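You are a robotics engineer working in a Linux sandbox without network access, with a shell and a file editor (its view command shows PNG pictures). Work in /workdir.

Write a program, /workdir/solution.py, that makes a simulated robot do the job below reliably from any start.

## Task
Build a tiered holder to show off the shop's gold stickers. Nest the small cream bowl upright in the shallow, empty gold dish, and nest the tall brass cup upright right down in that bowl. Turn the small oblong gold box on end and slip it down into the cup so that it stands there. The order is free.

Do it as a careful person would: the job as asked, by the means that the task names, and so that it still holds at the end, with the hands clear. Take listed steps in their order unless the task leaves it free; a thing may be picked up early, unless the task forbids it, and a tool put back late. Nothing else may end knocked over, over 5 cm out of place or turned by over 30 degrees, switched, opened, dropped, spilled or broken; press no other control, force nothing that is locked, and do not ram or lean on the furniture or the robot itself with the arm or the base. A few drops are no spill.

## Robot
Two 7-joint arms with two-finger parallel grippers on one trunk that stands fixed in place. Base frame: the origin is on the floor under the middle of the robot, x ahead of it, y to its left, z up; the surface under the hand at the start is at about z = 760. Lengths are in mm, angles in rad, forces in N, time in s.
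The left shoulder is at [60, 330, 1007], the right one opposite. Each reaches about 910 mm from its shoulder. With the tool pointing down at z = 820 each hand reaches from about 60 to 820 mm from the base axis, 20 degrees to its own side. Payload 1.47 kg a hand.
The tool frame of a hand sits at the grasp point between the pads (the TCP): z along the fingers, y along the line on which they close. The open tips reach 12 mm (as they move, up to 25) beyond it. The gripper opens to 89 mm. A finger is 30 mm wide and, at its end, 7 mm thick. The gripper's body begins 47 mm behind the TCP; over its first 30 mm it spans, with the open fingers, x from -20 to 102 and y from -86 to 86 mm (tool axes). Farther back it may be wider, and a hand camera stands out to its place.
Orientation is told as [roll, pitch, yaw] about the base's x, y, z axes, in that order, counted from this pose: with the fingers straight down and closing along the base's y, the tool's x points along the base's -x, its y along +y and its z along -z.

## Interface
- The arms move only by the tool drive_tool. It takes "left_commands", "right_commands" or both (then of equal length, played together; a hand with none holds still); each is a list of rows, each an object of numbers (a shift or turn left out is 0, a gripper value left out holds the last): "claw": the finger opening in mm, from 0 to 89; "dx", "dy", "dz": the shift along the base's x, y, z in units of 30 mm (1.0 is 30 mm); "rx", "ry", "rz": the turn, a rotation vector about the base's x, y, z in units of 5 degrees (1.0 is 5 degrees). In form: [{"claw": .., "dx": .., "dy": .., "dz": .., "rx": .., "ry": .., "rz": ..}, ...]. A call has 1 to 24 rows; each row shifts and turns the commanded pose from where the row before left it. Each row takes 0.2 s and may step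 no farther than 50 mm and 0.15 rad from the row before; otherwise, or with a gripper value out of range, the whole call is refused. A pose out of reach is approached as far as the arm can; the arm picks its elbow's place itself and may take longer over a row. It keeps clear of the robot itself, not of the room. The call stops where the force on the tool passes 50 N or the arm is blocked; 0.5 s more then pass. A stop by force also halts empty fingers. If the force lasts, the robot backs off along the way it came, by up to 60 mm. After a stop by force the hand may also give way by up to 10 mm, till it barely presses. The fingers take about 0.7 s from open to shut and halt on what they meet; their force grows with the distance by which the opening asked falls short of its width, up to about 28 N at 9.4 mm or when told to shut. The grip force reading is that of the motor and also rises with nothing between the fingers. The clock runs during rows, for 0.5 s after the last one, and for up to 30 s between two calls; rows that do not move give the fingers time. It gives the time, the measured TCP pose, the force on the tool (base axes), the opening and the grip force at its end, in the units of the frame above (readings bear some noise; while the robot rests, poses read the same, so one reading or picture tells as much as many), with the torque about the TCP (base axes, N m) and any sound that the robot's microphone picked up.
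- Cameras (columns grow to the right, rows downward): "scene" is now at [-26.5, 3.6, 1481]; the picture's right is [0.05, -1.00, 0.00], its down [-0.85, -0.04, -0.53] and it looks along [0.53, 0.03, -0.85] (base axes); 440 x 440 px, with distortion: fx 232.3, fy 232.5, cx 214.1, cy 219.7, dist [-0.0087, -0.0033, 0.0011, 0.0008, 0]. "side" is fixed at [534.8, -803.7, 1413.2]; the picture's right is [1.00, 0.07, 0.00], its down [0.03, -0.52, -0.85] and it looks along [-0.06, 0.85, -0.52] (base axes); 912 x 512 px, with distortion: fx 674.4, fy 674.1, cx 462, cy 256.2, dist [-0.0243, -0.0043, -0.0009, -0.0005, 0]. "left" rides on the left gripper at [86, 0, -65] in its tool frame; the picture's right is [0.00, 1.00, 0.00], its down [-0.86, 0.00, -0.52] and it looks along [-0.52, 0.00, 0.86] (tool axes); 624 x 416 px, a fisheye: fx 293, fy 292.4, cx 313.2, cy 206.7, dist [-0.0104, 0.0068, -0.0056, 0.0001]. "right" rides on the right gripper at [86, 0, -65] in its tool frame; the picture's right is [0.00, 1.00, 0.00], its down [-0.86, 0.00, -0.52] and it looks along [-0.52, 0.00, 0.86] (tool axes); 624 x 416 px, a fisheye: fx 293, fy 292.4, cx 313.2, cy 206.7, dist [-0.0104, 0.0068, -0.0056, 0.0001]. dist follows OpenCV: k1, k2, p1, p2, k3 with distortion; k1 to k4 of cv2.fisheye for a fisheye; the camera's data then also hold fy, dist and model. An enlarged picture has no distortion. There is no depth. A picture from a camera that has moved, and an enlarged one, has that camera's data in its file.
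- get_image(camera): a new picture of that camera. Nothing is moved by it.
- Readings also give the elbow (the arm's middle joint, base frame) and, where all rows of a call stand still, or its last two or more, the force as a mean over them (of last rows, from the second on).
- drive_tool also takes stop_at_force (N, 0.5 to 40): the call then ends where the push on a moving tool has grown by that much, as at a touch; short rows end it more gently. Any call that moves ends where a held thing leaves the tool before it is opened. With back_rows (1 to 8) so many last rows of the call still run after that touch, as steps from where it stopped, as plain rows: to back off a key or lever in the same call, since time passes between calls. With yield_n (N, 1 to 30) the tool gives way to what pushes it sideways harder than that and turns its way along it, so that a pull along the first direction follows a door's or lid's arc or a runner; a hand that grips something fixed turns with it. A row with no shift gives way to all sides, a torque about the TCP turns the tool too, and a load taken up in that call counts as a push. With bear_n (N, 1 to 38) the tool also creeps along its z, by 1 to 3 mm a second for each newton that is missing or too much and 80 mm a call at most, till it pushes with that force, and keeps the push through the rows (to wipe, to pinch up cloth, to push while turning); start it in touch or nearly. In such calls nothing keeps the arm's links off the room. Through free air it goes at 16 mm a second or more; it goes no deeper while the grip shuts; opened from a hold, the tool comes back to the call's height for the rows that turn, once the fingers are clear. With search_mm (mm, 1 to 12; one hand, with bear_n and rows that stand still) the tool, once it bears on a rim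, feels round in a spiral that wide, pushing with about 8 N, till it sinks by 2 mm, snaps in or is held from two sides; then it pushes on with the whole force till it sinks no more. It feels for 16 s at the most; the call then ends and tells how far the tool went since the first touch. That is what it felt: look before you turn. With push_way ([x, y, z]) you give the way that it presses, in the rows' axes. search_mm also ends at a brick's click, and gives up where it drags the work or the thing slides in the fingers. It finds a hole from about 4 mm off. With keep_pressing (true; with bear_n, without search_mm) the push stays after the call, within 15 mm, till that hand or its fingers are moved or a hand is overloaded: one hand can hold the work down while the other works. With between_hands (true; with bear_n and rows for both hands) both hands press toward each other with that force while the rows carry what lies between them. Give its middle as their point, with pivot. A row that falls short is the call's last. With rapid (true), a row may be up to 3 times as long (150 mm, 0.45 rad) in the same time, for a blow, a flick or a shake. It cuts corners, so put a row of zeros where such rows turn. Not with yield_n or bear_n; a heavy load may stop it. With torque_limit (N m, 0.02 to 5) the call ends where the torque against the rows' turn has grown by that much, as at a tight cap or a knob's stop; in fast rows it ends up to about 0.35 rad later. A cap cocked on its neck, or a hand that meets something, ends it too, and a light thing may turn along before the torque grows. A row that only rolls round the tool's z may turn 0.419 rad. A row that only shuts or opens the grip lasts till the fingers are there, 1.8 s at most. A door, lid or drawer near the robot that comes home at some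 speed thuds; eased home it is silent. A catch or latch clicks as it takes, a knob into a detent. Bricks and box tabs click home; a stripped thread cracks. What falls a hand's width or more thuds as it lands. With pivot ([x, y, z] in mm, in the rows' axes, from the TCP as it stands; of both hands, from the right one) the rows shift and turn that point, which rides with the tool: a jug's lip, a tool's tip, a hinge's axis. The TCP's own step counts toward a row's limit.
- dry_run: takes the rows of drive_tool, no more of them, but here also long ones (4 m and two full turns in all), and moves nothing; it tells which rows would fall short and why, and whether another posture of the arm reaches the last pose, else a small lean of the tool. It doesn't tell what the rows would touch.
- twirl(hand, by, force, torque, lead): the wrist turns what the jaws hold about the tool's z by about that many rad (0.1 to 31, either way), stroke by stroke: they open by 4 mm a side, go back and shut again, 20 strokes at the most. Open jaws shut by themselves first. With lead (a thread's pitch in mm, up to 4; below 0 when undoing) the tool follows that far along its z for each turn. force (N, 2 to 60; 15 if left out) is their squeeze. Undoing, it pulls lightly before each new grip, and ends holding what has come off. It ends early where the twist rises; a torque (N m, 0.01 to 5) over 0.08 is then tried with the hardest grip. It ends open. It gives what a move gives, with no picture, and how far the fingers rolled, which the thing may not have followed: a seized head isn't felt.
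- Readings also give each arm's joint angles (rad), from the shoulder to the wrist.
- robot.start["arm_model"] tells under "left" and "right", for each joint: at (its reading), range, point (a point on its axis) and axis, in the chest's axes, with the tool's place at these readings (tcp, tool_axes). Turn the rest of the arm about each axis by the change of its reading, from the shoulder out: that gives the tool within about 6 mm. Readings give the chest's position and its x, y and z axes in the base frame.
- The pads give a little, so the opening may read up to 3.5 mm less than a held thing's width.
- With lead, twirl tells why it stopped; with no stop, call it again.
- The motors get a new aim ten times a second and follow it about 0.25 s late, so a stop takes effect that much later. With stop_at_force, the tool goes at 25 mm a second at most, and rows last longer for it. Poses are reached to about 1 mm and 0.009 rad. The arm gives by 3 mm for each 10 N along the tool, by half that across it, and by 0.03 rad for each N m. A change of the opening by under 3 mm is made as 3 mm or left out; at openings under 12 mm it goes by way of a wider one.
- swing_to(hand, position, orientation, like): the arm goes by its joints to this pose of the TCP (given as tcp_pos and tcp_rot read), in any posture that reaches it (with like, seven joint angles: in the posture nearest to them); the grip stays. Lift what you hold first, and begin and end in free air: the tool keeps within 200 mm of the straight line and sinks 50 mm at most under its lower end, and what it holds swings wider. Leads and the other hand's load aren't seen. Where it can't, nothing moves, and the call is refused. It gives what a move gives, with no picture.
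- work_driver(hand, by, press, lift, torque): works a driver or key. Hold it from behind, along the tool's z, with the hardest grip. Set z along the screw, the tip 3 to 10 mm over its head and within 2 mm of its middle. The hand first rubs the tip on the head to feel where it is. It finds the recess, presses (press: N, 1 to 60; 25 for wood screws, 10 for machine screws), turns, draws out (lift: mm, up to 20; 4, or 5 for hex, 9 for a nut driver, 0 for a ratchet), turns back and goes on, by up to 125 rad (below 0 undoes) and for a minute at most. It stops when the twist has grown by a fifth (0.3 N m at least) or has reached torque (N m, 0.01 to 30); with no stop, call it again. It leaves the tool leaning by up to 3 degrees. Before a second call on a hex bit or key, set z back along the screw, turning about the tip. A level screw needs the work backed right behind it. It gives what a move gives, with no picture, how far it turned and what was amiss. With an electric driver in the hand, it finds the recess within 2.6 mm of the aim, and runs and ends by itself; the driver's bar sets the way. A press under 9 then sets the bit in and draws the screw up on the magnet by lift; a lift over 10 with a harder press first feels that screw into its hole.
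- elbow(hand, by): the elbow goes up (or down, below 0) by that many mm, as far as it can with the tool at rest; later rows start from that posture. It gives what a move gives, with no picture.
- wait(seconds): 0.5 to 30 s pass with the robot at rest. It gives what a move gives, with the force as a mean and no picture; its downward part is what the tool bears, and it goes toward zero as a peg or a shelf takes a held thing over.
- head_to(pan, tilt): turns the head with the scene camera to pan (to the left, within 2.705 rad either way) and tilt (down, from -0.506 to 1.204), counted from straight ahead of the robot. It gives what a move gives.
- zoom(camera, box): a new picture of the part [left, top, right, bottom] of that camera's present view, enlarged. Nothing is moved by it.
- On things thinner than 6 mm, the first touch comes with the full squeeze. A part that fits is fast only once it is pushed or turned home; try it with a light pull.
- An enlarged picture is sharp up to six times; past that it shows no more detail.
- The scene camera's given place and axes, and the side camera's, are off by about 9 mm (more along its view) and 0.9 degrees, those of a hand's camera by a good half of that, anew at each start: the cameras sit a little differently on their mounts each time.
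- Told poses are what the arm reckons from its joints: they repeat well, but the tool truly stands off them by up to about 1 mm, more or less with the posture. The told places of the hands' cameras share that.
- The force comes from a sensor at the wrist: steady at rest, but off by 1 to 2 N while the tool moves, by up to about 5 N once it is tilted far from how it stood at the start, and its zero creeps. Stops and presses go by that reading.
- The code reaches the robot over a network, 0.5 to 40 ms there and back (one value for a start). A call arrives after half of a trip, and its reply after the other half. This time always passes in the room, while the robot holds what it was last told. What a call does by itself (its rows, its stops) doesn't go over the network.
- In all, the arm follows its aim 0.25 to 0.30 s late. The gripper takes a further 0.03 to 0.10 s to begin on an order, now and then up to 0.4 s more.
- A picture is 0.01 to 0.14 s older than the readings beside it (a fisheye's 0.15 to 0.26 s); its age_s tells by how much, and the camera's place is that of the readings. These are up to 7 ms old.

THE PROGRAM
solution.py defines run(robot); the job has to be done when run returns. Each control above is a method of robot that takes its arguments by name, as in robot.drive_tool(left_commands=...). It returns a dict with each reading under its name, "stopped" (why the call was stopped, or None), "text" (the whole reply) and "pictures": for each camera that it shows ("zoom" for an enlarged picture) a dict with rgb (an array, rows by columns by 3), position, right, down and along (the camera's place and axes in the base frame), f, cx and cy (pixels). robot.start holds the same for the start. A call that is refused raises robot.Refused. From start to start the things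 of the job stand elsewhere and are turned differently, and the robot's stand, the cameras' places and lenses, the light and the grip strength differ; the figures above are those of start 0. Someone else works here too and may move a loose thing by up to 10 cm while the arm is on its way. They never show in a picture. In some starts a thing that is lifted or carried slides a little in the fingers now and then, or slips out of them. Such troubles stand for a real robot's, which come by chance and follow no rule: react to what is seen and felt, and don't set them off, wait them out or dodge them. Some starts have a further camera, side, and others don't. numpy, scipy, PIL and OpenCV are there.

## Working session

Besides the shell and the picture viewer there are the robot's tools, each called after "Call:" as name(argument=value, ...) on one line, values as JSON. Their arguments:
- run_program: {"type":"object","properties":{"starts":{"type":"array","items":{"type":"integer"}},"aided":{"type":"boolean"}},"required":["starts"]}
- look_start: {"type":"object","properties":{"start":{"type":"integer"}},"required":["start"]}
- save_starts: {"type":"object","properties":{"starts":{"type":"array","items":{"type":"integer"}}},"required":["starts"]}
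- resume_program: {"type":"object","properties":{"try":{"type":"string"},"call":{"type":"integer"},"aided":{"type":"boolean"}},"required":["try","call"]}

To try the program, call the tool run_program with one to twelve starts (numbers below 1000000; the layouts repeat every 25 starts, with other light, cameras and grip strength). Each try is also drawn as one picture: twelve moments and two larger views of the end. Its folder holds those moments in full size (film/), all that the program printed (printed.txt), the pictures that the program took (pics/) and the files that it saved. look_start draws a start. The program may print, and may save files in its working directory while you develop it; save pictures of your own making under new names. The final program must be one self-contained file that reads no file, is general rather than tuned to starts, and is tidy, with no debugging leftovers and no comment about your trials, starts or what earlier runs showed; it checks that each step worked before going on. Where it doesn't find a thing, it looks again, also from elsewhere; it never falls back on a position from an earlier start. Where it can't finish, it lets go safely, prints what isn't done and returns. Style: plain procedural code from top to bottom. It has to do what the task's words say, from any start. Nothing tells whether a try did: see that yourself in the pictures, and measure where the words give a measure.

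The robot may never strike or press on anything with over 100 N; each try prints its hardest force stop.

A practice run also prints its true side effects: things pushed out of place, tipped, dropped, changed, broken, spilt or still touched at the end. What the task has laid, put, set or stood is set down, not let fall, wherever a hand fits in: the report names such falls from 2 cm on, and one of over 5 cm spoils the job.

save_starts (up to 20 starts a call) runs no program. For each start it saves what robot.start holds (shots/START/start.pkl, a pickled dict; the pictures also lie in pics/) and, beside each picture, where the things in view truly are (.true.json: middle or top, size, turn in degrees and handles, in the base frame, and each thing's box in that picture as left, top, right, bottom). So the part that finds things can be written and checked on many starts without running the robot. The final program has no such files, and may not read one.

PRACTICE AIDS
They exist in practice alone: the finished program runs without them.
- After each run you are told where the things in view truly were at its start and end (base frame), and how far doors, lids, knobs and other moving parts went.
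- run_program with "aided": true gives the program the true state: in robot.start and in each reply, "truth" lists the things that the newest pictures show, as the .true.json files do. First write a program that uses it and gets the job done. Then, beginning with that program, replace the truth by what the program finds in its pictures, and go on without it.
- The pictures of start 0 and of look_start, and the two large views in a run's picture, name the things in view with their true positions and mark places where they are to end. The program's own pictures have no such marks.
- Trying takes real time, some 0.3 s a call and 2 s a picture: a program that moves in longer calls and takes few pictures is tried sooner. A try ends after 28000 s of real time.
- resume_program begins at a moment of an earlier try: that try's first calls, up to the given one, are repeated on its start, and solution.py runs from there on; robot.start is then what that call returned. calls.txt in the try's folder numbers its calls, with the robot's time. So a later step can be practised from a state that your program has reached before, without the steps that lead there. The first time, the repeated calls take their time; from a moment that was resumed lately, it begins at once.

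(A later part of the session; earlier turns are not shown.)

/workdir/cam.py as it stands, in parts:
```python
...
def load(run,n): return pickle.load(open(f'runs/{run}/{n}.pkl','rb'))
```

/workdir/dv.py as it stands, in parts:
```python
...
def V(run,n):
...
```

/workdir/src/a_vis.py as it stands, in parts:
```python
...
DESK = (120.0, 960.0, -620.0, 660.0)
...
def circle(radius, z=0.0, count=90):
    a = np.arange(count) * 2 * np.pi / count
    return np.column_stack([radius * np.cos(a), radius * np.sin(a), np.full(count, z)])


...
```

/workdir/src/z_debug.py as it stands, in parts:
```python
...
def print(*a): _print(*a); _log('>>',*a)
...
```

```bash
cd /workdir && cat src/b_find.py src/c_arm.py
```

```text
def best_views(thing, views, count):
    """The views that show the thing largest and least hidden."""
    def worth(view):
        seen = sample(view["mask"], project(view, outline(thing))[:, None]).mean()
        return seen**2 / np.linalg.norm(view["position"] - thing["centre"])

    return sorted(views, key=worth, reverse=True)[:count]


def looks_right(thing, views):
    """Whether the colour fits: cream for the bowl, gold or brass for the others."""
    colours = np.vstack([colour_of(thing, view) for view in views])
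    if len(colours) < 20:
        return thing["kind"] == "bowl"
    brightness, warmth = np.median(colours, 0)
    if thing["kind"] == "bowl":
        return warmth < 0.8 and brightness > 4.3
    return warmth > (0.55 if thing["kind"] == "box" else 0.8)


def guesses(kind, views, area, thorough):
    """Poses worth a closer fit: resting in the usual ways or, if thorough, also raised and tilted."""
    if kind == "box":
        poses = [(1, TABLE + BOX[1])]
        if thorough:
            poses += [(n, TABLE + BOX[n] + rise) for n in (0, 1, 2) for rise in (0, 22, 44)]
        return search_boxes(views, area, poses, 8 if thorough else 4)
    rises = {"dish": [0], "bowl": [2], "cup": [0, 21]}[kind]
    return search_rims(views, kind, area, [TABLE + HEIGHT[kind] + rise for rise in rises + [10] * thorough], 3)


def recognise(kind, views, area, expected=None):
    """The thing of this kind as the views show it in the area, or None."""
    for thorough in (False, True):
        found = []
        for guess in ([expected] if expected else []) + guesses(kind, views, area, thorough):
            near = best_views(guess, views, 4)
            thing = fit(guess, near)
            if thing["support"] > 0.72 and outline(thing)[:, 2].min() > TABLE - 8 and looks_right(thing, near):
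                found.append(thing)
        if found:
            thing = max(found, key=lambda thing: thing["support"])
            if kind == "box" and thing["axes"][2, 2] < 0:
                thing["axes"] = thing["axes"] * [1, -1, -1]
            return thing
    return None


# ---------------------------------------------------------------- obstacles

def map_desk(views):
    """Heights above the table of whatever stands on it, in cells of MAP_STEP over DESK."""
    def seen_on(images, z):
        pixels = [project(view, plane(DESK, z, MAP_STEP)) for view in views]
        return (np.array([sample(image, p) for image, p in zip(images, pixels)]),
                np.array([sample(view["mask"], p) for view, p in zip(views, pixels)], np.float32))

    def low_share(values, shown):
        ordered = np.sort(np.where(shown > 0, values, 99), 0)
        return np.take_along_axis(ordered, (shown.sum(0) // 3).astype(int)[None], 0)[0] * (shown.sum(0) > 2)

    images = [np.log(cv2.GaussianBlur(view["picture"]["rgb"].astype(np.float32), (0, 0), 1.0) + 40) for view in views]
    slopes = [np.linalg.norm(np.hypot(*np.gradient(image, axis=(0, 1))), axis=-1) for image in images]
    edges = low_share(*seen_on([cv2.GaussianBlur(np.minimum(s / 0.12, 1) ** 2, (0, 0), 3) for s in slopes], TABLE))
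    colours, shown = seen_on(images, TABLE)
    colours = np.ma.masked_where(np.repeat(shown[..., None] == 0, 3, -1), colours)
    exposures = np.ma.median((colours - np.ma.median(colours, 0)).reshape(len(views), -1, 3), 1).filled(0)
    images = [image - exposure.astype(np.float32) for image, exposure in zip(images, exposures)]
    shade = low_share(*seen_on([image.mean(-1) for image in images], TABLE))
    covered = (edges > 0.25) | (shade > np.percentile(shade[shade > 0], 25) + 0.6)
    covered = ndimage.binary_opening(ndimage.binary_closing(covered), np.ones((4, 4)))

    levels, costs = np.arange(0, 136, 8.0), []
    for level in levels:
        colours, shown = seen_on(images, TABLE + level)
        weights = shown
        for _ in range(3):
            mean = (colours * weights[..., None]).sum(0) / (weights.sum(0)[..., None] + 1e-6)
            gaps = np.abs(colours - mean).mean(-1)
            weights = shown / (gaps + 0.05)
        cost = ((np.minimum(gaps, 0.25) * shown).sum(0) + 0.3) / (shown.sum(0) + 1.5)
        costs.append(cv2.GaussianBlur(cost, (0, 0), 1.3) + 0.0001 * level)
    heights = ndimage.median_filter(levels[np.argmin(costs, 0)], 3) * covered
    return np.maximum(ndimage.grey_closing(heights, 7), 48) * covered


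def cells(points, shape):
    index = np.round((points - [DESK[0], DESK[2], TABLE]) / MAP_STEP).astype(int)
    return tuple(np.clip(index[..., n], 0, size - 1) for n, size in enumerate(shape))


def heights_with(job, left_out):
    """The map of the desk with the things of the job drawn in, but for those left out."""
    heights = job["map"].copy()
    for kind, thing in job["things"].items():
        if thing and kind not in left_out:
            points = outline(thing)
            patch = np.zeros(heights.shape, np.uint8)
            cv2.fillConvexPoly(patch, cv2.convexHull(np.column_stack(cells(points, heights.shape)[::-1]).astype(np.int32)), 1)
            heights = np.maximum(heights, patch * (points[:, 2].max() - TABLE))
    return heights


def free_room(heights):
    """Distance to the nearest obstacle for each cell of the space over the desk."""
    return ndimage.distance_transform_edt(np.arange(0, 200, MAP_STEP) >= heights[..., None], sampling=MAP_STEP)


def hand_points(opening):
    """Points all over the gripper, its camera and the wrist, in tool axes."""
    parts = hand_parts(opening) + [cuboid([17, -22, -100], [108, 22, -62]), cuboid([-57, -35, -125], [0, 35, -85]),
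                                   cuboid([-42, -42, -250], [42, 42, -90])]
    points = np.vstack([(part + share * (part[:, None] - part)).reshape(-1, 3) for part in parts for share in (1 / 3, 1)])
    return points[np.unique(np.round(points / 14), axis=0, return_index=True)[1]]


def crowding(room, points):
    """Nothing for points that keep well clear; over 1 where they would touch something, the table or the trunk."""
    near = np.clip(1 - room[cells(points, room.shape)] / 45, 0, 1) ** 2
    trunk = np.clip(2 - np.hypot(points[:, 0], points[:, 1]).min() / 70, 0, 2)
    return near.max() + 4 * near.mean() + 3 * trunk + 3 * (points[:, 2].min() < TABLE + 1)


# ---------------------------------------------------------------- the arms

def attitude(yaw, pitch=0.0, roll=0.0):
    return Rotation.from_euler("ZYX", [yaw, pitch, roll], degrees=True).as_matrix() @ DOWN


def outward(hand, position):
    """The direction from the hand's shoulder to a place."""
    return float(np.degrees(np.arctan2(position[1] - 330 * SIDE[hand], position[0] - 60)))


def angles_of(hand, pose):
    """Yaw, pitch and roll, with the yaw counted within the range of the last joint."""
    yaw, pitch, roll = Rotation.from_matrix(pose[1] @ DOWN).as_euler("ZYX", degrees=True)
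    start = outward(hand, pose[0])
    return np.array([start + (yaw - start) % 360, pitch, roll])


def posture(job, hand, pose):
    """Joint angles near the plain elbow-up posture that reach the pose, and how strained they are."""
    model = {key: np.array(value) for key, value in job["robot"].start["arm_model"][hand].items() if key != "slides"}
    bearing = outward(hand, pose[0])
    plain = np.radians([-SIDE[hand] * bearing, 0, 0, 115, 0, 70, SIDE[hand] * (angles_of(hand, pose)[0] - bearing - 180)])
    target, joints = pose[0] - job["robot"].start["chest position"], plain
    for step in range(30):
        rotation, shift, points, axes = np.eye(3), np.zeros(3), [], []
        for point, axis, change in zip(model["point"], model["axis"], turn((joints - model["at"])[:, None] * model["axis"])):
            points.append(rotation @ point + shift)
            axes.append(rotation @ axis)
            shift, rotation = shift + rotation @ (point - change @ point), rotation @ change
        tip = rotation @ model["tcp"] + shift
        miss = np.r_[target - tip, 200 * Rotation.from_matrix(pose[1] @ model["tool_axes"] @ rotation.T).as_rotvec()]
        slopes = np.vstack([np.cross(axes, tip - np.array(points)).T, 200 * np.array(axes).T])
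        inverse = slopes.T @ np.linalg.inv(slopes @ slopes.T + 100 * np.eye(6))
        homing = 0.3 * (plain - joints) * [0.3, 0, 1, 0, 0.3, 0, 0] * (step < 20)
        joints = np.clip(joints + np.clip(inverse @ (miss - slopes @ homing) + homing, -0.3, 0.3), *model["range"].T)
    spare = np.minimum(joints - model["range"][:, 0], model["range"][:, 1] - joints)
    if np.linalg.norm(miss) > 3 or spare.min() < 0.08:
        return joints, np.inf
    return joints, float(3 * np.sum(np.maximum(0.55 - spare, 0) ** 2) + 0.03 * np.sum((joints - plain) ** 2))


def choose(job, options):
    """The best of the options (cost, hand, poses, ...) whose poses the arm reaches."""
    best, least = None, np.inf
    for option in sorted(options, key=lambda option: option[0]):
        cost, hand, poses = option[:3]
        if cost >= least:
            break
        cost += max(posture(job, hand, pose)[1] for pose in poses)
        cost += sum(hand == used and np.linalg.norm(poses[0][0] - pose[0]) < 60 and np.trace(poses[0][1].T @ pose[1]) > 2.4
                    for used, pose in job["failed"])
        if cost < least:
            best, least = option, cost
    if best is None:
        raise Trouble("it is out of reach")
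    job["last"] = best[1], best[2][0]
    return best


def tool(job, hand):
    reading = job["reading"]
    return np.array(reading[hand + "_tcp_pos"]), Rotation.from_euler("xyz", reading[hand + "_tcp_rot"]).as_matrix() @ DOWN


def width(job, hand):
    return job["reading"][hand + "_grip_width"]


def drive(job, hand, rows, **options):
    job["reading"] = job["robot"].drive_tool(**{hand + "_commands": rows}, **options)
    return job["reading"]["stopped"]


def move(job, hand, position, axes=None, step=35.0, touch=None):
    """Go in a straight line. With touch (N), stop at that push and tell whether it came."""
    start = tool(job, hand)
    first, last = angles_of(hand, start), angles_of(hand, (position, start[1] if axes is None else axes))
    count = int(max(1, np.ceil(np.linalg.norm(position - start[0]) / step), np.ceil(np.linalg.norm(last - first) / 6)))
    turns = Rotation.from_euler("ZYX", np.linspace(first, last, count + 1), degrees=True)
    rows = [dict(zip(("dx", "dy", "dz", "rx", "ry", "rz"), np.r_[(position - start[0]) / count / 30, vector / 5].tolist()))
            for vector in np.degrees((turns[1:] * turns[:-1].inv()).as_rotvec())]
    for n in range(0, count, 24):
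        stopped = drive(job, hand, rows[n:n + 24], **({"stop_at_force": touch} if touch else {}))
        if stopped and touch and "as was asked" in stopped:
            return True
        if stopped:
            raise Trouble(stopped)
    if np.linalg.norm(tool(job, hand)[0] - position) > 6:
        raise Trouble("the arm fell short")
    return False


def set_jaws(job, hand, opening):
    drive(job, hand, [{"claw": float(opening)}])


def rise(job, hand):
    """Bring the hand up clear of everything on the desk, drawing it back a little if it is tilted."""
    position, axes = tool(job, hand)
    if position[2] < HIGH - 8:
        way = unit(UP - axes[:, 2])
        move(job, hand, position + way * (HIGH - position[2]) / way[2])


def swing(job, hand, pose):
    """Go to a pose high over the desk, in a fresh posture."""
    rise(job, hand)
    orientation = Rotation.from_matrix(pose[1] @ DOWN).as_euler("xyz").tolist()
    try:
        job["reading"] = job["robot"].swing_to(hand=hand, position=pose[0].tolist(), orientation=orientation,
                                               like=posture(job, hand, pose)[0].tolist())
    except job["robot"].Refused:
        move(job, hand, *pose)
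    if job["reading"]["stopped"]:
        raise Trouble(job["reading"]["stopped"])


def park(job, hand):
    position = np.array([280.0, 540.0 * SIDE[hand], 1060.0])
    if np.linalg.norm(tool(job, hand)[0] - position) > 20:
        swing(job, hand, (position, attitude(180)))


def raised(pose):
    """The pose from which the hand comes down to this one."""
    way = unit(UP - pose[1][:, 2])
    return pose[0] + way * max(0.0, HIGH - pose[0][2]) / way[2], pose[1]


def go(job, hand, pose):
    """Take the empty hand to a pose from above, with the other one out of the way."""
    park(job, "left" if hand == "right" else "right")
    job["hand"] = hand
    swing(job, hand, raised(pose))
    if pose[0][2] < HIGH - 1:
        move(job, hand, *pose)


def hand_cost(job, hand, position):
    """A liking for the hand on that side, and a slight one for the hand already at work."""
    return (max(0.0, -SIDE[hand] * position[1]) / 200) ** 2 + 0.05 * (hand != job["hand"])


# ---------------------------------------------------------------- looking

def look(job, hand):
    job["reading"] = job["robot"].wait(seconds=0.5)
    picture = job["robot"].get_image(camera=hand)["pictures"][hand]
    return hand_view(picture, job["error"][hand], tool(job, hand), width(job, hand))


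def tour(job, hand, stops):
    """Views from stops (x, y on the hand's side, z, yaw, pitch) high over the desk."""
    views = []
    for x, y, z, yaw, pitch in stops:
        try:
            go(job, hand, (np.array([x, SIDE[hand] * y, z], float), attitude(SIDE[hand] * yaw, pitch)))
            views.append(look(job, hand))
        except Trouble as trouble:
            print("A view is left out:", trouble)
    return views


def survey(job):
    """Look over the whole desk, learn how the hand cameras sit, find the things and map all else."""
    stops = [(520, 150, 1000, 20, 0), (560, 120, 1000, 100, 0), (560, 220, 1000, 250, 0), (670, 60, 985, 180, 40),
             (520, 100, 1020, 180, 30), (310, 80, 1050, 180, 20), (330, 290, 1050, 180, 20)]
    views = []
    for hand in ("right", "left"):
        seen = tour(job, hand, stops)
        job["error"][hand], matches = calibrate(seen)
        views += [dict(view, **make_view(view["picture"], job["error"][hand])) for view in seen]
    for kind in HEIGHT:
        job["things"][kind] = recognise(kind, views, DESK)
    for thing in filter(None, job["things"].values()):
        views = [without(view, outline(thing), 9) for view in views]
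    job["map"] = map_desk(views)


def look_over(job, place, spin=0):
    """Two views of a place: one from above and one aslant."""
    options = []
    for hand in SIDE:
        for pitch, cost in ((25, 0.0), (10, 0.1), (45, 0.2)):
            for swerve in (0, 40, -40, 80, -80, 120, -120):
                axes = attitude(outward(hand, place) + 180 + swerve, pitch)
                ray = axes @ [-0.44, 0, 0.9]
                position = place + ray * max(195, 1035 - place[2]) / ray[2] - axes @ CAMERA
                for side in (1, -1):
                    poses = [(position + side * shift * axes[:, 1], axes) for shift in (-15, 160)]
                    options.append((cost + abs(swerve - spin) / 300 + hand_cost(job, hand, poses[1][0])
                                    + hand_cost(job, hand, place), hand, poses))
    _, hand, poses = choose(job, options)
    go(job, hand, poses[0])
    views = [look(job, hand)]
    move(job, hand, *poses[1])
    return views + [look(job, hand)]


def locate(job, kind):
    """Look at the thing from close by; if it is not where it was, seek it round about and then all over the desk."""
    guess = job["things"][kind]
    for attempt in range(5):
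        if guess is None:
            stops = [(300 + 30 * attempt, 70, 1040, 180, 25), (320, 300, 1040, 180, 25), (480, 60 + 40 * attempt, 1020, 180, 30),
                     (660, 110, 990, 180, 40)]
            guess = recognise(kind, tour(job, "right", stops) + tour(job, "left", stops), DESK)
            continue
        views = look_over(job, guess["centre"], 60 * (attempt % 2))
        thing = recognise(kind, views, around(guess["centre"], 190), guess)
        if thing and apart(thing["centre"], guess["centre"]) < 50:
            job["things"][kind] = thing
            return views
        guess = thing or (guess if attempt == 0 else None)
    raise Trouble(f"the {kind} is not to be seen")
```

```bash
cd /workdir && cat src/d_job.py src/z_debug.py summ.py dv.py
```

```text
# ---------------------------------------------------------------- picking up

def grips(thing):
    """Ways to take the thing: (cost, tool pose, opening, width when shut, the thing with its z as it is to stand)."""
    kind, centre, axes = thing["kind"], thing["centre"], thing["axes"]
    found = []

    def add(cost, position, pointing, closing, opening, shut, taken=thing):
        for flip in (1, -1):
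            tool_axes = np.column_stack([np.cross(flip * closing, pointing), flip * closing, pointing])
            found.append((cost, (position, tool_axes), opening, shut, taken))

    if kind != "box":
        radius, above, flare = {"bowl": (54.5, 7.0, np.radians(12)), "cup": (39.5, -2.0, 0.0)}[kind]
        for bearing in range(0, 360, 20):
            out, up = axes @ heading(bearing), axes[:, 2]
            add(0.0, centre + radius * out + above * up, -np.cos(flare) * up - np.sin(flare) * out,
                np.cos(flare) * out - np.sin(flare) * up, 30, 6)
    elif lean(thing) < 35:
        for n, cost in ((1, 0.0), (0, 0.6)):
            add(cost, centre + (BOX[2] / 2 - 2.5) * axes[:, 2], -axes[:, 2], axes[:, n], BOX[n] + 24, BOX[n])
    else:
        n = int(np.argmin(np.abs(axes[2, :2])))
        up = axes[:, 1 - n] * np.sign(axes[2, 1 - n])
        for end in (1, -1):
            taken = dict(thing, axes=axes * [1, end, end])
            top = taken["axes"][:, 2]
            for slant, cost in ((38, 0.0), (25, 0.8)):
                pointing = -np.cos(np.radians(slant)) * up - np.sin(np.radians(slant)) * top
                add(cost, centre + 15 * top + (BOX[1 - n] / 2 + 1) * up, pointing, axes[:, n], BOX[n] + 22, BOX[n], taken)
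    return found


def backed(pose, distance):
    return pose[0] + distance * unit(UP - pose[1][:, 2]), pose[1]


def placings(job, hand, thing, pose, places, room, opening):
    """Options (cost, hand, poses, place) for standing the thing, held at pose, upright at one of the places (cost, point)."""
    points, options = hand_points(opening), []
    for spin in range(-180, 180, 20):
        rotation = turn(np.radians(spin) * UP) @ righting(thing)
        for cost, place in places:
            goal = placing(thing, pose, rotation, place)
            twist = abs(angles_of(hand, goal)[0] - angles_of(hand, pose)[0])
            cost += crowding(room, goal[0] + points @ goal[1].T) + twist / 600 + hand_cost(job, hand, place)
            options.append((cost, hand, [goal, backed(goal, 60), raised(goal)], place))
    return options


def pick_up(job, kind, views, places):
    """Take the thing in a grip that also serves to stand it at one of the places; gives the hand."""
    thing = levelled(job["things"][kind])
    room = free_room(heights_with(job, [kind]))
    options = []
    for cost, pose, opening, shut, taken in grips(thing):
        cost += crowding(room, pose[0] + hand_points(opening) @ pose[1].T)
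        options += [(cost + hand_cost(job, hand, pose[0]), hand, [pose, (pose[0] + 70 * UP, pose[1]), raised(pose)], opening, shut, taken)
                    for hand in SIDE]
    best = None
    for _ in range(4):
        option = choose(job, options)
        options = [other for other in options if other is not option]
        try:
            cost = option[0] + choose(job, placings(job, option[1], option[5], option[2][0], places, room, option[3]))[0]
        except Trouble:
            continue
        if best is None or cost < best[0]:
            best = (cost,) + option[1:]
    if best is None:
        raise Trouble(f"no grip on the {kind} serves")
    _, hand, (pose, *_), opening, shut, taken = best
    job["last"] = hand, pose

    set_jaws(job, hand, opening)
    go(job, hand, backed(pose, 58))
    view = look(job, hand)
    near = fit(taken, [view], (6, 6, 1, 1, 1, 3))
    if near["support"] < 0.7 or apart(near["centre"], taken["centre"]) > 6:
        job["last"] = None
        raise Trouble(f"the {kind} is no longer where it was")
    near = levelled(fit(taken, views + [view], (4, 4, 3, 3, 3, 3)))
    rotation = near["axes"] @ taken["axes"].T
    pose = near["centre"] + rotation @ (pose[0] - taken["centre"]), rotation @ pose[1]
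    move(job, hand, *backed(pose, 40))
    if move(job, hand, pose[0], touch=5) and np.linalg.norm(tool(job, hand)[0] - pose[0]) > 5:
        raise Trouble(f"the hand met something on its way to the {kind}")
    set_jaws(job, hand, 0)
    if abs(width(job, hand) - shut) > 4:
        set_jaws(job, hand, opening)
        raise Trouble(f"the fingers missed the {kind}")
    job["held"] = {"hand": hand, "thing": near, "pose": pose, "opening": opening, "shut": shut}
    return hand


# ---------------------------------------------------------------- carrying and setting down

def in_hand(job):
    """The held thing as it stands now."""
    held = job["held"]
    thing = carried(held["thing"], held["pose"], tool(job, held["hand"]))
    if width(job, held["hand"]) < held["shut"] - 4:
        raise Trouble(f"the {thing['kind']} has slipped out")
    return thing


def carry(job, goal):
    """Bring the held thing to the tool pose goal, by the way on which it need be lifted least."""
    hand, thing = job["held"]["hand"], in_hand(job)
    start = tool(job, hand)
    points = np.vstack([hand_points(job["held"]["shut"]), (outline(thing) - start[0]) @ start[1]])
    tops = TABLE + ndimage.maximum_filter(heights_with(job, [thing["kind"]]), 5)
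    first, last = angles_of(hand, start), angles_of(hand, goal)
    steps = np.linspace(0, 1, 14)[:, None]
    options = []
    for share in (0.0, 0.5):
        middle = first + share * (last - first)
        angles = np.vstack([first + steps * (middle - first), middle + steps * (last - middle)])
        shapes = np.array([points @ attitude(*a).T for a in angles])
        for via in [(start[0] + goal[0]) / 2, *plane((240, 700, -400, 401), 0, 50).reshape(-1, 3)]:
            way = np.vstack([start[0] + steps * (via - start[0]), via + steps * (goal[0] - via)])
            level = np.max(tops[cells(way[:, None] + shapes, tops.shape)] - shapes[..., 2]) + 12
            level = max(level, start[0][2] + 10, goal[0][2])
            cost = (level + 0.15 * (apart(start[0], via) + apart(via, goal[0]))) / 40 - 0.01 * share
            options.append((cost, hand, [(at_height(via, level), attitude(*middle))]))
    last_choice = job["last"]
    via = choose(job, options)[2][0]
    job["last"] = last_choice
    move(job, hand, at_height(start[0], via[0][2]), step=15)
    move(job, hand, *via, step=25)
    move(job, hand, at_height(goal[0], via[0][2]), goal[1], step=25)
    if via[0][2] > goal[0][2] + 2:
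        move(job, hand, *goal, step=15)


def see_held(job):
    """A view in which the held thing is measured afresh, as it may have slid in the fingers."""
    held = job["held"]
    view = look(job, held["hand"])
    thing, pose = in_hand(job), tool(job, held["hand"])
    play = (3 if thing["kind"] == "box" else 0.8, 0.3, 3, 0.5, 4, 0.2)
    best = fit(thing, [view], play, pose)
    if best["support"] < 0.85:
        for swivel in (0, 10, -10, 20, -20, 32, -32):
            for slide in (0, 8, 16):
                slid = carried(thing, pose, (pose[0] - slide * UP, turn(np.radians(swivel) * pose[1][:, 1]) @ pose[1]))
                slid = fit(slid, [view], np.multiply(play, 2), pose, 7)
                best = slid if slid["support"] > best["support"] + 0.04 else best
    if best["support"] > 0.6:
        held["thing"], held["pose"] = best, pose
    return view


def resting_place(job, kind):
    return job["things"][BASE[kind]]["centre"] - SINK[kind] * UP


def follow_base(job, kind, view):
    """Measure what the held thing goes into, in a view past the held thing."""
    base = job["things"][BASE[kind]]
    view = without(view, outline(in_hand(job)), 4)
    near = fit(base, [view], (6, 6, 0.7, 0.5, 0.5, 0.5))
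    if near["support"] < 0.7 or near["shown"] < 0.2:
        near = recognise(base["kind"], [view], around(base["centre"], 190))
    if near is None:
        raise Trouble(f"the {base['kind']} is no longer where it was")
    job["things"][base["kind"]] = near


def set_down(job, places, nesting):
    """Stand the held thing at one of the places, or in its base, and let go."""
    hand, thing = job["held"]["hand"], in_hand(job)
    kind, opening = thing["kind"], job["held"]["opening"]
    room = free_room(heights_with(job, [kind]))
    _, _, (goal, *_), place = choose(job, placings(job, hand, thing, tool(job, hand), places, room, opening))
    hover = 14 + (SINK[kind] if nesting else 0)
    carry(job, (goal[0] + hover * UP, goal[1]))
    for attempt in range(6):
        view = see_held(job)
        if nesting:
            follow_base(job, kind, view)
            place = resting_place(job, kind)
        thing, pose = in_hand(job), tool(job, hand)
        goal = placing(thing, pose, righting(thing) if lean(thing) > (1.5 if nesting else 5) else np.eye(3), place)
        move(job, hand, goal[0] + hover * UP, goal[1], step=15)
        if attempt < 3 and (apart(foot(thing), place) > 8 or lean(thing) > 6):
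            continue
        touched = move(job, hand, goal[0] + 10 * UP, step=10, touch=4) or move(job, hand, goal[0] - 20 * UP, step=3, touch=2)
        if 3 < tool(job, hand)[0][2] - goal[0][2] < 12:
            touched = move(job, hand, goal[0] - 20 * UP, step=2, touch=2)
        in_hand(job)
        if touched and tool(job, hand)[0][2] < goal[0][2] + 9:
            break
        move(job, hand, goal[0] + hover * UP, step=15)
    else:
        raise Trouble(f"the {kind} does not come to rest")
    let_go(job, job["held"]["shut"] + 9 if kind == "box" and nesting else opening - 4)


def let_go(job, opening):
    held = job["held"]
    hand = held["hand"]
    thing = carried(held["thing"], held["pose"], tool(job, hand))
    job["things"][thing["kind"]], job["held"] = thing, None
    set_jaws(job, hand, opening)
    move(job, hand, backed(tool(job, hand), 45)[0], step=12)


def free_places(job, kind):
    """Bare spots of the desk within easy reach, as (cost, point), best near where the thing is to go."""
    room = ndimage.distance_transform_edt(heights_with(job, [kind]) == 0, sampling=MAP_STEP)
    spots = plane((240, 460, -400, 401), TABLE, 30).reshape(-1, 3)
    base = job["things"][BASE[kind]]["centre"]
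    costs = [max(0.0, 100 - clear) / 40 + abs(apart(spot, base) - 190) / 200
             for spot, clear in zip(spots, room[cells(spots, room.shape)])]
    return sorted(zip(costs, spots), key=lambda place: place[0])[:24]


def recover(job):
    """After a trouble: set down what is still held, and draw the hand up."""
    if job["last"]:
        job["failed"].append(job["last"])
    held = job["held"]
    if held and width(job, held["hand"]) > held["shut"] - 4:
        try:
            set_down(job, free_places(job, held["thing"]["kind"]), False)
        except Trouble as trouble:
            print("While putting it aside:", trouble)
    if job["held"] and width(job, held["hand"]) > held["shut"] - 4:
        move(job, held["hand"], at_height(tool(job, held["hand"])[0], TABLE), step=5, touch=3)
    if job["held"]:
        let_go(job, held["opening"])
    rise(job, job["hand"])


# ---------------------------------------------------------------- the job

def nested(job, kind, slack):
    """Whether the thing, as last seen, stands upright right down in its base."""
    thing, off = job["things"][kind], foot(job["things"][kind]) - resting_place(job, kind)
    return lean(thing) < (12 if kind == "box" else 7) + slack and np.hypot(*off[:2]) < (24 if kind == "box" else 10) + slack and abs(off[2]) < 7


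def nest(job, kind):
    """Put the thing into its base, trying again until the pictures show it there."""
    for attempt in range(10):
        try:
            job["last"] = None
            views = locate(job, kind)
            if nested(job, kind, min(attempt, 5)):
                return True
            if kind == "box" and lean(job["things"][kind]) > 35:
                places = free_places(job, kind)
                pick_up(job, kind, views, places)
                set_down(job, places, False)
            else:
                places = [(0.0, resting_place(job, kind))]
                pick_up(job, kind, views, places)
                set_down(job, places, True)
        except (Trouble, job["robot"].Refused) as trouble:
            print(f"The {kind}: {trouble}")
            recover(job)
    return False


def run(robot):
    job = {"robot": robot, "reading": robot.start, "hand": "right", "error": dict.fromkeys(SIDE, np.zeros(6)),
           "things": {}, "held": None, "last": None, "failed": []}
    survey(job)
    locate(job, "dish")
    for kind in BASE:
        done = nest(job, kind)
        print(f"The {kind} {'is' if done else 'is NOT'} in the {BASE[kind]}.")
        if not done:
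            break
    for hand in SIDE:
        park(job, hand)


# ======== development logging only
import pickle, time, traceback
np.set_printoptions(precision=1, suppress=True, linewidth=200)
_N={'dish':'coin dish','bowl':'small bowl','cup':'brass cup','box':'gold sticker box'}
_D={'T':{},'n':0,'log':open('log.txt','w',buffering=1),'job':None}
def _log(*a):
    j=_D['job']; _D['log'].write('%6.1f '%(j['reading']['t'] if j else 0)+' '.join(str(np.round(x,2) if isinstance(x,float) else x) for x in a)+'\n')
def _cmp(t):
    if t is None: return 'None'
    s='%s %s lean %.1f sup %.2f shown %.2f'%(t['kind'],t['centre'],lean(t),t['support'],t.get('shown',0))
    T=_D['T'].get(_N[t['kind']])
    if T:
        mid=t['centre']-t['axes'][:,2]*{'dish':8,'bowl':23.7,'cup':50,'box':0}[t['kind']]
        s+=' | err %s true tilt %s z %s'%(mid-T['centre'],T.get('tilt'),T['foot_top_z'])
    return s
class _Robot:
    def __init__(s,r): s._r=r; s.start=r.start; s.Refused=r.Refused
    def __getattr__(s,n):
        def call(**k):
            try: r=getattr(s._r,n)(**k)
            except s.Refused as e: _log('REFUSED',n,str(e)[:150]); raise
            if n=='get_image':
                for t in r.get('truth',[]):
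                    if 'centre' in t: _D['T'][t['name']]=t
            if r.get('stopped'): _log('  stop:',r['stopped'][:90])
            if 'sound' in r: _log('  sound',r['sound'])
            return r
        return call
def _wrap(name,after=None,before=None):
    f=globals()[name]
    def g(*a,**k):
        if before: before(*a,**k)
        t=time.process_time(); r=f(*a,**k); _D['dt']=time.process_time()-t
        if after: after(r,*a,**k)
        return r
    globals()[name]=g
def _look(v,job,hand):
    _D['n']+=1; v['n']=_D['n']
    pickle.dump({'pic':{**v['picture'],'rgb':cv2.imencode('.png',v['picture']['rgb'])[1]},'T':dict(_D['T']),'pose':tool(job,hand),'w':width(job,hand),'hand':hand,'error':job['error'][hand]},open('v%03d.pkl'%_D['n'],'wb'))
_wrap('look',_look)
_wrap('calibrate',lambda r,v:_log('calib',r[0][:3],np.degrees(r[0][3:]),r[1],'dt',_D['dt']))
_wrap('recognise',lambda r,k,v,*a,**kw:_log('recognise',[x['n'] for x in v][:3],_cmp(r),'dt',_D['dt']))
_wrap('map_desk',lambda r,v:(np.save('map.npy',r.astype('uint8')),_log('map dt',_D['dt'])))
def _st(job,h): return '%s %s %s w %.1f q %s'%(h,tool(job,h)[0],angles_of(h,tool(job,h)),width(job,h),np.array(job['reading'][h+'_joint angles']))
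_wrap('pick_up',lambda r,job,*a:_log('picked',_st(job,r),_cmp(job['held']['thing']),'dt',_D['dt']))
_wrap('carry',lambda r,job,*a:_log('carried',_st(job,job['held']['hand']),'dt',_D['dt']))
_wrap('see_held',lambda r,job:_log('held',r['n'],_cmp(in_hand(job))))
_wrap('follow_base',lambda r,job,k,v:_log('base',_cmp(job['things'][BASE[k]])))
_wrap('let_go',None,lambda job,o:_log('let go',_st(job,job['held']['hand']),'foot',foot(carried(job['held']['thing'],job['held']['pose'],tool(job,job['held']['hand']))),'F',job['reading'][job['held']['hand']+'_wrist_force']))
_wrap('survey',None,lambda job:_D.update(job=job))
_wrap('recover',None,lambda job:_log('RECOVER',_st(job,job['hand'])))
_print=print
def print(*a): _print(*a); _log('>>',*a)
_run=run
def run(robot):
    try: _run(_Robot(robot))
    except Exception: _log(traceback.format_exc()); raise
    _log('end cpu',time.process_time()); _log('FINAL',{k:(_D['T'][n]['centre'],_D['T'][n].get('tilt')) for k,n in _N.items() if n in _D['T']})
import sys,glob,re
for d in sorted(glob.glob(f'runs/{sys.argv[1]}_start*'),key=lambda d:int(d.split('start')[1])):
    try: L=open(d+'/log.txt').read().split('\n')
    except FileNotFoundError: print(d,'no log'); continue
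    print(d,'picks',sum(' picked' in l for l in L),'|',*[l[13:] for l in L if 'FINAL' in l])
    for l in L:
        if re.search(r'>> (?!The \w+ is in)|REFUSED|RECOVER|Traceback|sound|None dt',l) or ('stop:' in l and 'as was asked' not in l): print('    ',l[:200])
from lib import *; from mont import mont; import pickle,time,glob,re
np.set_printoptions(precision=1,suppress=True,linewidth=190)
NAME={'dish':'coin dish','bowl':'small bowl','cup':'brass cup','box':'gold sticker box'}
MID={'dish':8,'bowl':23.7,'cup':50,'box':0}
def V(run,n):
    d=pickle.load(open(f'runs/{run}/v{n:03d}.pkl','rb')); d['pic']['rgb']=cv2.imdecode(d['pic']['rgb'],1)
    e=d['error']
    if not e.any():
        for k in range(15,200):
            try: o=pickle.load(open(f'runs/{run}/v{k:03d}.pkl','rb'))
            except FileNotFoundError: break
            if o['hand']==d['hand'] and o['error'].any(): e=o['error']; break
    v=hand_view(d['pic'],e,d['pose'],d['w']); v.update(T=d['T'],pose=d['pose'],n=n,w=d['w'],hand=d['hand']); return v
def true(v,k):
    t=v['T'][NAME[k]]; return make_thing(k,np.array(t['centre'])+UP*MID[k])
def err(v,t): return t['centre']-t['axes'][:,2]*MID[t['kind']]-v['T'][NAME[t['kind']]]['centre']
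def draw(v,things,gamma=0.7,zoom=1,every=2):
    im=(255*(v['picture']['rgb'][:,:,::-1]/255)**gamma).astype('uint8').copy()
    im[v['mask']==0]//=2; im[v['mask']==0,0]+=70
    im=cv2.resize(im,None,fx=zoom,fy=zoom,interpolation=cv2.INTER_CUBIC)
    for t,c in zip(things,[(0,255,0),(0,0,255),(255,255,0),(255,0,255)]):
        p,_,_=model_edges(t,v)
        for q in project(v,t['centre']+p@t['axes'].T)[::every]: cv2.circle(im,tuple(np.round(((q+.5)*zoom-.5)*4).astype(int)),5,c,-1,shift=2)
    return im
def crop(v,t,things,half=130,zoom=2,**k):
    c=project(v,(t['centre']-t['axes'][:,2]*MID[t['kind']]*.6)[None])[0]*zoom
    return cv2.getRectSubPix(draw(v,things,zoom=zoom,**k),(2*half*zoom,2*half*zoom),tuple(map(float,c)))
```

```bash
cd /workdir && ls; ls runs | tail -30; ls runs/010_start112; cat runs/010_start112/log.txt | cut -c1-220 | tail -60
```

```text
base.py
build.sh
cal.pkl
cam.py
dv.py
e1.py
e2.py
e3.py
ev.py
kin.py
lib.py
mont.py
pics
runs
shots
solution.py
src
start0
summ.py
t1.py
t10.py
t11.py
t12.py
t13.py
t14.py
t15.py
t16.py
t17.py
t2.py
t3.py
t4.py
t5.py
t6.py
t7.py
t8.py
t9.py
truth.py
v
vis.py
003_start0
004_start0
005_start1
006_start13
006_start16
006_start2
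006_start20
006_start4
006_start5
007_start0
008_start3
008_start6
009_start0
009_start1
009_start16
009_start2
009_start4
009_start5
009_start7
009_start9
010_start104
010_start108
010_start110
010_start111
010_start112
010_start113
010_start114
010_start115
calls.txt
film
film.png
log.txt
map.npy
pics
printed.txt
solution.py
v001.pkl
v002.pkl
v003.pkl
v004.pkl
v005.pkl
v006.pkl
v007.pkl
v008.pkl
v009.pkl
v010.pkl
v011.pkl
v012.pkl
v013.pkl
v014.pkl
v015.pkl
v016.pkl
v017.pkl
v018.pkl
v019.pkl
v020.pkl
v021.pkl
v022.pkl
v023.pkl
v024.pkl
v025.pkl
v026.pkl
v027.pkl
v028.pkl
v029.pkl
v030.pkl
v031.pkl
v032.pkl
v033.pkl
v034.pkl
v035.pkl
v036.pkl
v037.pkl
v038.pkl
v039.pkl
v040.pkl
v041.pkl
v042.pkl
v043.pkl
v044.pkl
v045.pkl
v046.pkl
v047.pkl
v048.pkl
v049.pkl
v050.pkl
v051.pkl
v052.pkl
v053.pkl
v054.pkl
 234.5 held 38 box [331.4 202.9 823.8] lean 4.5 sup 0.96 shown 0.57 | err [-0.6 -3.1 -0.2] true tilt 90 z [774.0, 874.0]
 236.2   stop: stopped in row 6 (left hand): the force on the tool changed by as much as was asked; the c
 237.9 let go left [344.5 224.7 825.6] [237.5 -51.9   0.5] w 37.1 q [ 0.1  0.2 -0.2  2.4  0.7  1.3  0.4] foot [329.6 199.5 760. ] F [-1.4, -0.6, 1.4]
 249.9 recognise [39, 40] box [332.9 205.7 808.9] lean 0.7 sup 0.98 shown 1.00 | err [-0.1 -0.3 -1.1] true tilt 90 z [760.0, 860.0] dt 1.91
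 263.2 picked left [332.  205.9 858.4] [147.6   0.3   0.2] w 30.4 q [ 0.4 -0.4  0.   2.8  0.   0.8 -0.2] box [332.7 205.5 810.2] lean 0.0 sup 0.98 shown 1.00 | err [-0.3 -0.5  0.2] true tilt 90 z [760.0, 860.0] dt 0.95
 269.6 carried left [393.4  20.  991.9] [147.4  -0.4  -0.1] w 30.4 q [ 0.5 -0.1  0.3  2.   0.   1.2  0.2] dt 0.19
 270.6 held 42 box [395.5  18.9 940. ] lean 4.1 sup 0.75 shown 0.83 | err [ 1.5 -1.1 -4. ] true tilt 90 z [894.0, 994.0]
 270.6 base cup [394.   20.5 879.7] lean 1.8 sup 1.00 shown 0.83 | err [ 0.2 -0.6 -1.2] true tilt 2 z [780.0, 882.0]
 278.4   stop: stopped in row 6 (left hand): the force on the tool changed by as much as was asked; the c
 280.2 let go left [395.5  19.2 885.2] [147.8  -4.2   0.1] w 30.4 q [ 0.5  0.1  0.3  2.1 -0.   1.   0.2] foot [394.6  19.4 782.7] F [-0.3, -0.2, 0.4]
 290.8 recognise [43, 44] box [378.1  28.2 835.5] lean 12.7 sup 0.96 shown 1.00 | err [-11.9   3.2   0.5] true tilt 91 z [784.0, 886.0] dt 1.66
 300.3   stop: stopped in row 2 (left hand): the force on the tool changed by as much as was asked; the c
 302.2 >> The box: the hand met something on its way to the box
 302.2 RECOVER left [389.3  23.8 899.8] [146.1 -13.5  -1.4] w 55.1 q [ 0.8  0.2 -0.1  2.   0.   1.2  0.1]
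 310.6 recognise [46, 47] box [375.5  31.8 835.8] lean 15.9 sup 0.86 shown 1.00 | err [-13.5   6.8   0.8] true tilt 90 z [784.0, 886.0] dt 1.68
 323.7   stop: stopped in row 2 (right hand): the force on the tool changed by as much as was asked; the 
 325.6 >> The box: the hand met something on its way to the box
 325.6 RECOVER right [389.3  25.5 898.1] [327.7  13.7  -0.1] w 54.8 q [ 0.7  0.2  0.   2.   0.3  1.  -2. ]
 334.7 recognise [49, 50] box [380.3  35.4 837.7] lean 10.6 sup 0.94 shown 1.00 | err [-8.7  9.4  3.7] true tilt 91 z [783.0, 886.0] dt 1.64
 344.6   stop: stopped in row 2 (right hand): the force on the tool changed by as much as was asked; the 
 346.7 >> The box: the hand met something on its way to the box
 346.7 RECOVER right [386.3  28.4 897.7] [145.3  -9.8  -3. ] w 54.8 q [ 0.8  0.1 -0.   2.1  0.2  0.9  1.2]
 354.8 recognise [52, 53] box [375.6  38.  837.8] lean 12.2 sup 0.94 shown 1.00 | err [-12.4  12.    3.8] true tilt 91 z [781.0, 886.0] dt 1.33
 374.4 >> The box: the fingers missed the box
 374.4 RECOVER right [386.3  30.3 887.3] [235.8  -1.4 -11.8] w 62.1 q [ 0.8  0.2 -0.   2.   0.2  1.  -0.4]
 375.5 Traceback (most recent call last):
  File "solution.py", line 997, in nest
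    pick_up(job, kind, views, places)
    ~~~~~~~^^^^^^^^^^^^^^^^^^^^^^^^^^
  File "solution.py", line 1051, in g
    t=time.process_time(); r=f(*a,**k); _D['dt']=time.process_time()-t
                             ~^^^^^^^^
  File "solution.py", line 830, in pick_up
    raise Trouble(f"the fingers missed the {kind}")
<run_path>.Trouble: the fingers missed the box

During handling of the above exception, another exception occurred:

Traceback (most recent call last):
  File "solution.py", line 1074, in run
    try: _run(_Robot(robot))
         ~~~~^^^^^^^^^^^^^^^
  File "solution.py", line 1011, in run
    done = nest(job, kind)
  File "solution.py", line 1001, in nest
    recover(job)
    ~~~~~~~^^^^^
  File "solution.py", line 1051, in g
    t=time.process_time(); r=f(*a,**k); _D['dt']=time.process_time()-t
                             ~^^^^^^^^
  File "solution.py", line 972, in recover
    rise(job, job["hand"])
    ~~~~^^^^^^^^^^^^^^^^^^
  File "solution.py", line 624, in rise
    move(job, hand, position + way * (HIGH - position[2]) / way[2])
    ~~~~^^^^^^^^^^^^^^^^^^^^^^^^^^^^^^^^^^^^^^^^^^^^^^^^^^^^^^^^^^^
  File "solution.py", line 611, in move
    raise Trouble("the arm fell short")
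<run_path>.Trouble: the arm fell short
```

View /workdir/start0/pics/000_side.png

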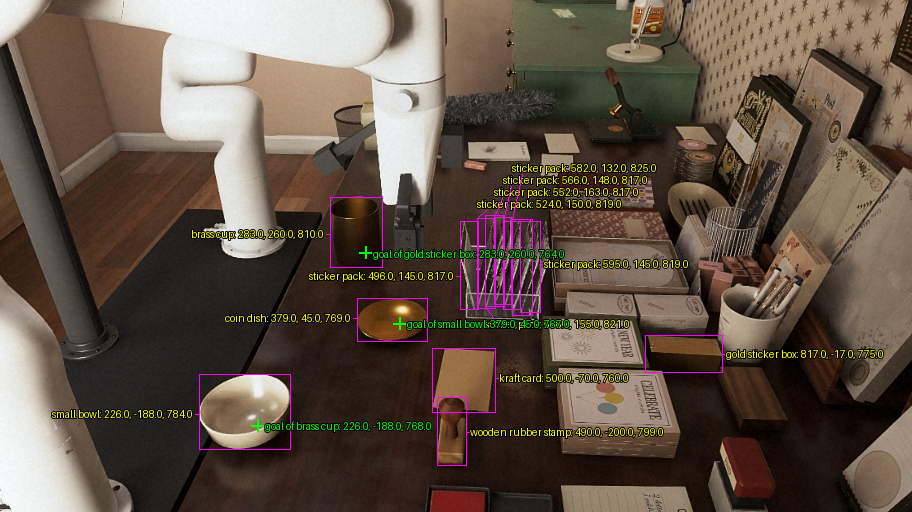

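```bash
cd /workdir && cat mont.py; cat > t18.py <<'E'
from dv import *
import json
ims=[]
for run in ['009_start16','010_start114','010_start112','009_start0','009_start1','009_start2']:
    m=np.load(f'runs/{run}/map.npy'); T=V(run,12)['T']
    im=cv2.applyColorMap(np.clip(m*1.9,0,255).astype('uint8'),cv2.COLORMAP_JET); im[m==0]=30
    im=cv2.resize(im,None,fx=3,fy=3,interpolation=cv2.INTER_NEAREST)
    for n,t in T.items():
        c=t['centre']; p=(int((c[1]-DESK[2])/2+1),int((c[0]-DESK[0])/2+1)); cv2.circle(im,p,3,(255,255,255),-1)
    im=im[::-1,::-1].copy(); cv2.putText(im,run,(5,410),0,0.6,(255,255,255),1); ims.append(im)
    if run=='009_start16':
        for n,t in T.items(): print(n,{k:t[k] for k in t if k in('centre','size','foot_top_z')})
cv2.imwrite('v/a.png',np.vstack([np.hstack(ims[i:i+2]) for i in (0,2,4)]))
E
python t18.py; grep -E "picked|carried|let go" runs/009_start16/log.txt | cut -c1-150
```

```text
import sys,cv2,numpy as np,pickle
def L(run,n): return pickle.load(open(f'runs/{run}/{n}.pkl','rb'))
def mont(ims,cols,w,out='v/a.png'):
    h=int(w*ims[0].shape[0]/ims[0].shape[1])
    ims=[cv2.resize(i,(w,h),interpolation=cv2.INTER_AREA) for i in ims]
    while len(ims)%cols: ims.append(np.zeros_like(ims[0]))
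    cv2.imwrite(out,np.vstack([np.hstack(ims[i:i+cols]) for i in range(0,len(ims),cols)]))
if __name__=='__main__':
    mont([L(r,n)['pic']['rgb'][:,:,::-1] for r in sys.argv[1].split(',') for n in sys.argv[2].split(',')],int(sys.argv[3]),int(sys.argv[4]))
small bowl {'centre': [243.0, 15.0, 784.0], 'size': [112.0, 109.0, 49.0], 'foot_top_z': [760.0, 809.0]}
brass cup {'centre': [305.0, 366.0, 810.0], 'size': [86.0, 86.0, 100.0], 'foot_top_z': [760.0, 860.0]}
gold sticker box {'centre': [817.0, 83.0, 775.0], 'size': [38.0, 100.0, 31.0], 'foot_top_z': [760.0, 791.0]}
wooden rubber stamp {'centre': [490.0, -100.0, 799.0], 'size': [62.0, 32.0, 78.0], 'foot_top_z': [760.0, 838.0]}
ink pad {'centre': [540.0, -230.0, 768.0], 'size': [110.0, 144.0, 16.0], 'foot_top_z': [760.0, 776.0]}
greeting card box {'centre': [683.0, 71.0, 793.0], 'size': [114.0, 140.0, 22.0], 'foot_top_z': [782.0, 804.0]}
kraft card {'centre': [500.0, 30.0, 760.0], 'size': [127.0, 76.0, 1.0], 'foot_top_z': [760.0, 761.0]}
order card {'centre': [700.0, -205.0, 760.0], 'size': [105.0, 148.0, 1.0], 'foot_top_z': [760.0, 761.0]}
backing card {'centre': [540.0, -360.0, 761.0], 'size': [100.0, 150.0, 2.0], 'foot_top_z': [760.0, 761.0]}
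self inking stamp {'centre': [820.0, -180.0, 808.0], 'size': [70.0, 40.0, 72.0], 'foot_top_z': [772.0, 844.0]}
small print {'centre': [694.0, -370.0, 761.0]}
stamp frame {'centre': [820.0, -180.0, 781.0]}
gift tag box {'centre': [812.0, 165.0, 793.0], 'size': [57.0, 103.0, 22.0], 'foot_top_z': [782.0, 804.0]}
coin dish {'centre': [326.0, 166.0, 769.0], 'size': [110.0, 107.0, 18.0], 'foot_top_z': [760.0, 778.0]}
eraser {'centre': [485.0, 775.0, 766.0], 'size': [52.0, 21.0, 12.0], 'foot_top_z': [760.0, 772.0]}
polishing block {'centre': [400.0, 850.0, 786.0], 'size': [50.0, 50.0, 52.0], 'foot_top_z': [760.0, 812.0]}
sticker pack {'centre': [552.0, 263.0, 817.0], 'size': [110.0, 2.0, 108.0], 'foot_top_z': [764.0, 870.0]}
box lid {'centre': [265.0, 935.0, 857.0], 'size': [139.0, 139.0, 52.0], 'foot_top_z': [831.0, 883.0]}
wrapping drawer {'centre': [380.0, -353.0, 659.0]}
wrapping cloth {'centre': [339.0, -581.0, 760.0]}
clear tray {'centre': [552.0, 248.0, 785.0], 'size': [150.0, 118.0, 50.0], 'foot_top_z': [760.0, 810.0]}
 104.4 picked left [297.3  14.1 815. ] [90.  0. 12.] w 6.0 q [ 0.8  0.1  0.   2.4  0.2  0.8 -0.9] bowl [242.4  14.3 808. ] lean 0.0 sup 1.00 shown 0.9
 108.8 carried left [380.5 164.9 847.4] [89.9 -0.3 12.1] w 6.0 q [ 0.6 -0.  -0.2  2.4  0.1  0.9 -1.2] dt 0.22
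 113.5 let go left [379.9 164.6 819.2] [89.9 -0.3 12.1] w 6.0 q [ 0.6  0.  -0.2  2.5  0.1  0.9 -1.2] foot [326.3 165.8 766.1] F [-0.1, -0.2, -1.2]
 145.7 picked left [344.6 365.9 858.2] [90.6  0.2  0.2] w 6.4 q [-0.1 -0.5 -0.   2.8 -0.   0.8 -1.7] cup [305.  365.4 860. ] lean 0.0 sup 0.95 shown 0
 150.8 carried left [366.8 165.6 925.3] [90.7 -0.1  0.2] w 6.4 q [ 0.1 -0.4  0.3  2.5  0.2  1.  -1.2] dt 0.21
 156.5 let go left [365.5 166.2 879.8] [90.7 -0.1  0.1] w 6.4 q [ 0.1 -0.3  0.4  2.6  0.1  0.8 -1.2] foot [325.9 166.4 781.6] F [-0.2, -0.4, -2.1]
 194.6 picked left [800.8  81.8 792.6] [178.4  38.    0.2] w 37.2 q [ 0.4  1.  -0.2  1.3 -0.4  0.2  0.7] box [816.   81.4 775.5] lean 90.0 sup 1.00 sh
 205.9 carried left [315.5 356.  838.5] [198.3 -52.    0.1] w 37.2 q [ 0.3  0.3 -0.5  2.2  0.2  1.6 -0. ] dt 0.27
 212.3 let go left [325.7 359.1 832.4] [198.3 -52.    0.1] w 37.2 q [ 0.3  0.4 -0.5  2.2  0.2  1.6 -0.1] foot [300.2 350.1 760. ] F [-0.4, -0.3, 0.6]
 236.9 picked left [304.6 352.  858.1] [108.1   0.1  -0.2] w 30.4 q [-0.1 -0.7 -0.   3.  -0.   0.9 -1.3] box [304.5 352.4 810.2] lean 0.0 sup 0.96 sho
 242.7 carried left [332.2 162.7 994.6] [108.1   0.1   0.3] w 30.4 q [ 0.1 -0.6  0.4  2.4  0.2  1.2 -0.9] dt 0.26
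 251.1 let go left [333.9 159.8 883.5] [108.1   0.1   0.2] w 30.4 q [ 0.1 -0.4  0.4  2.7  0.2  0.9 -0.9] foot [332.1 160.7 783.8] F [0.0, -0.2, 0.3]
```

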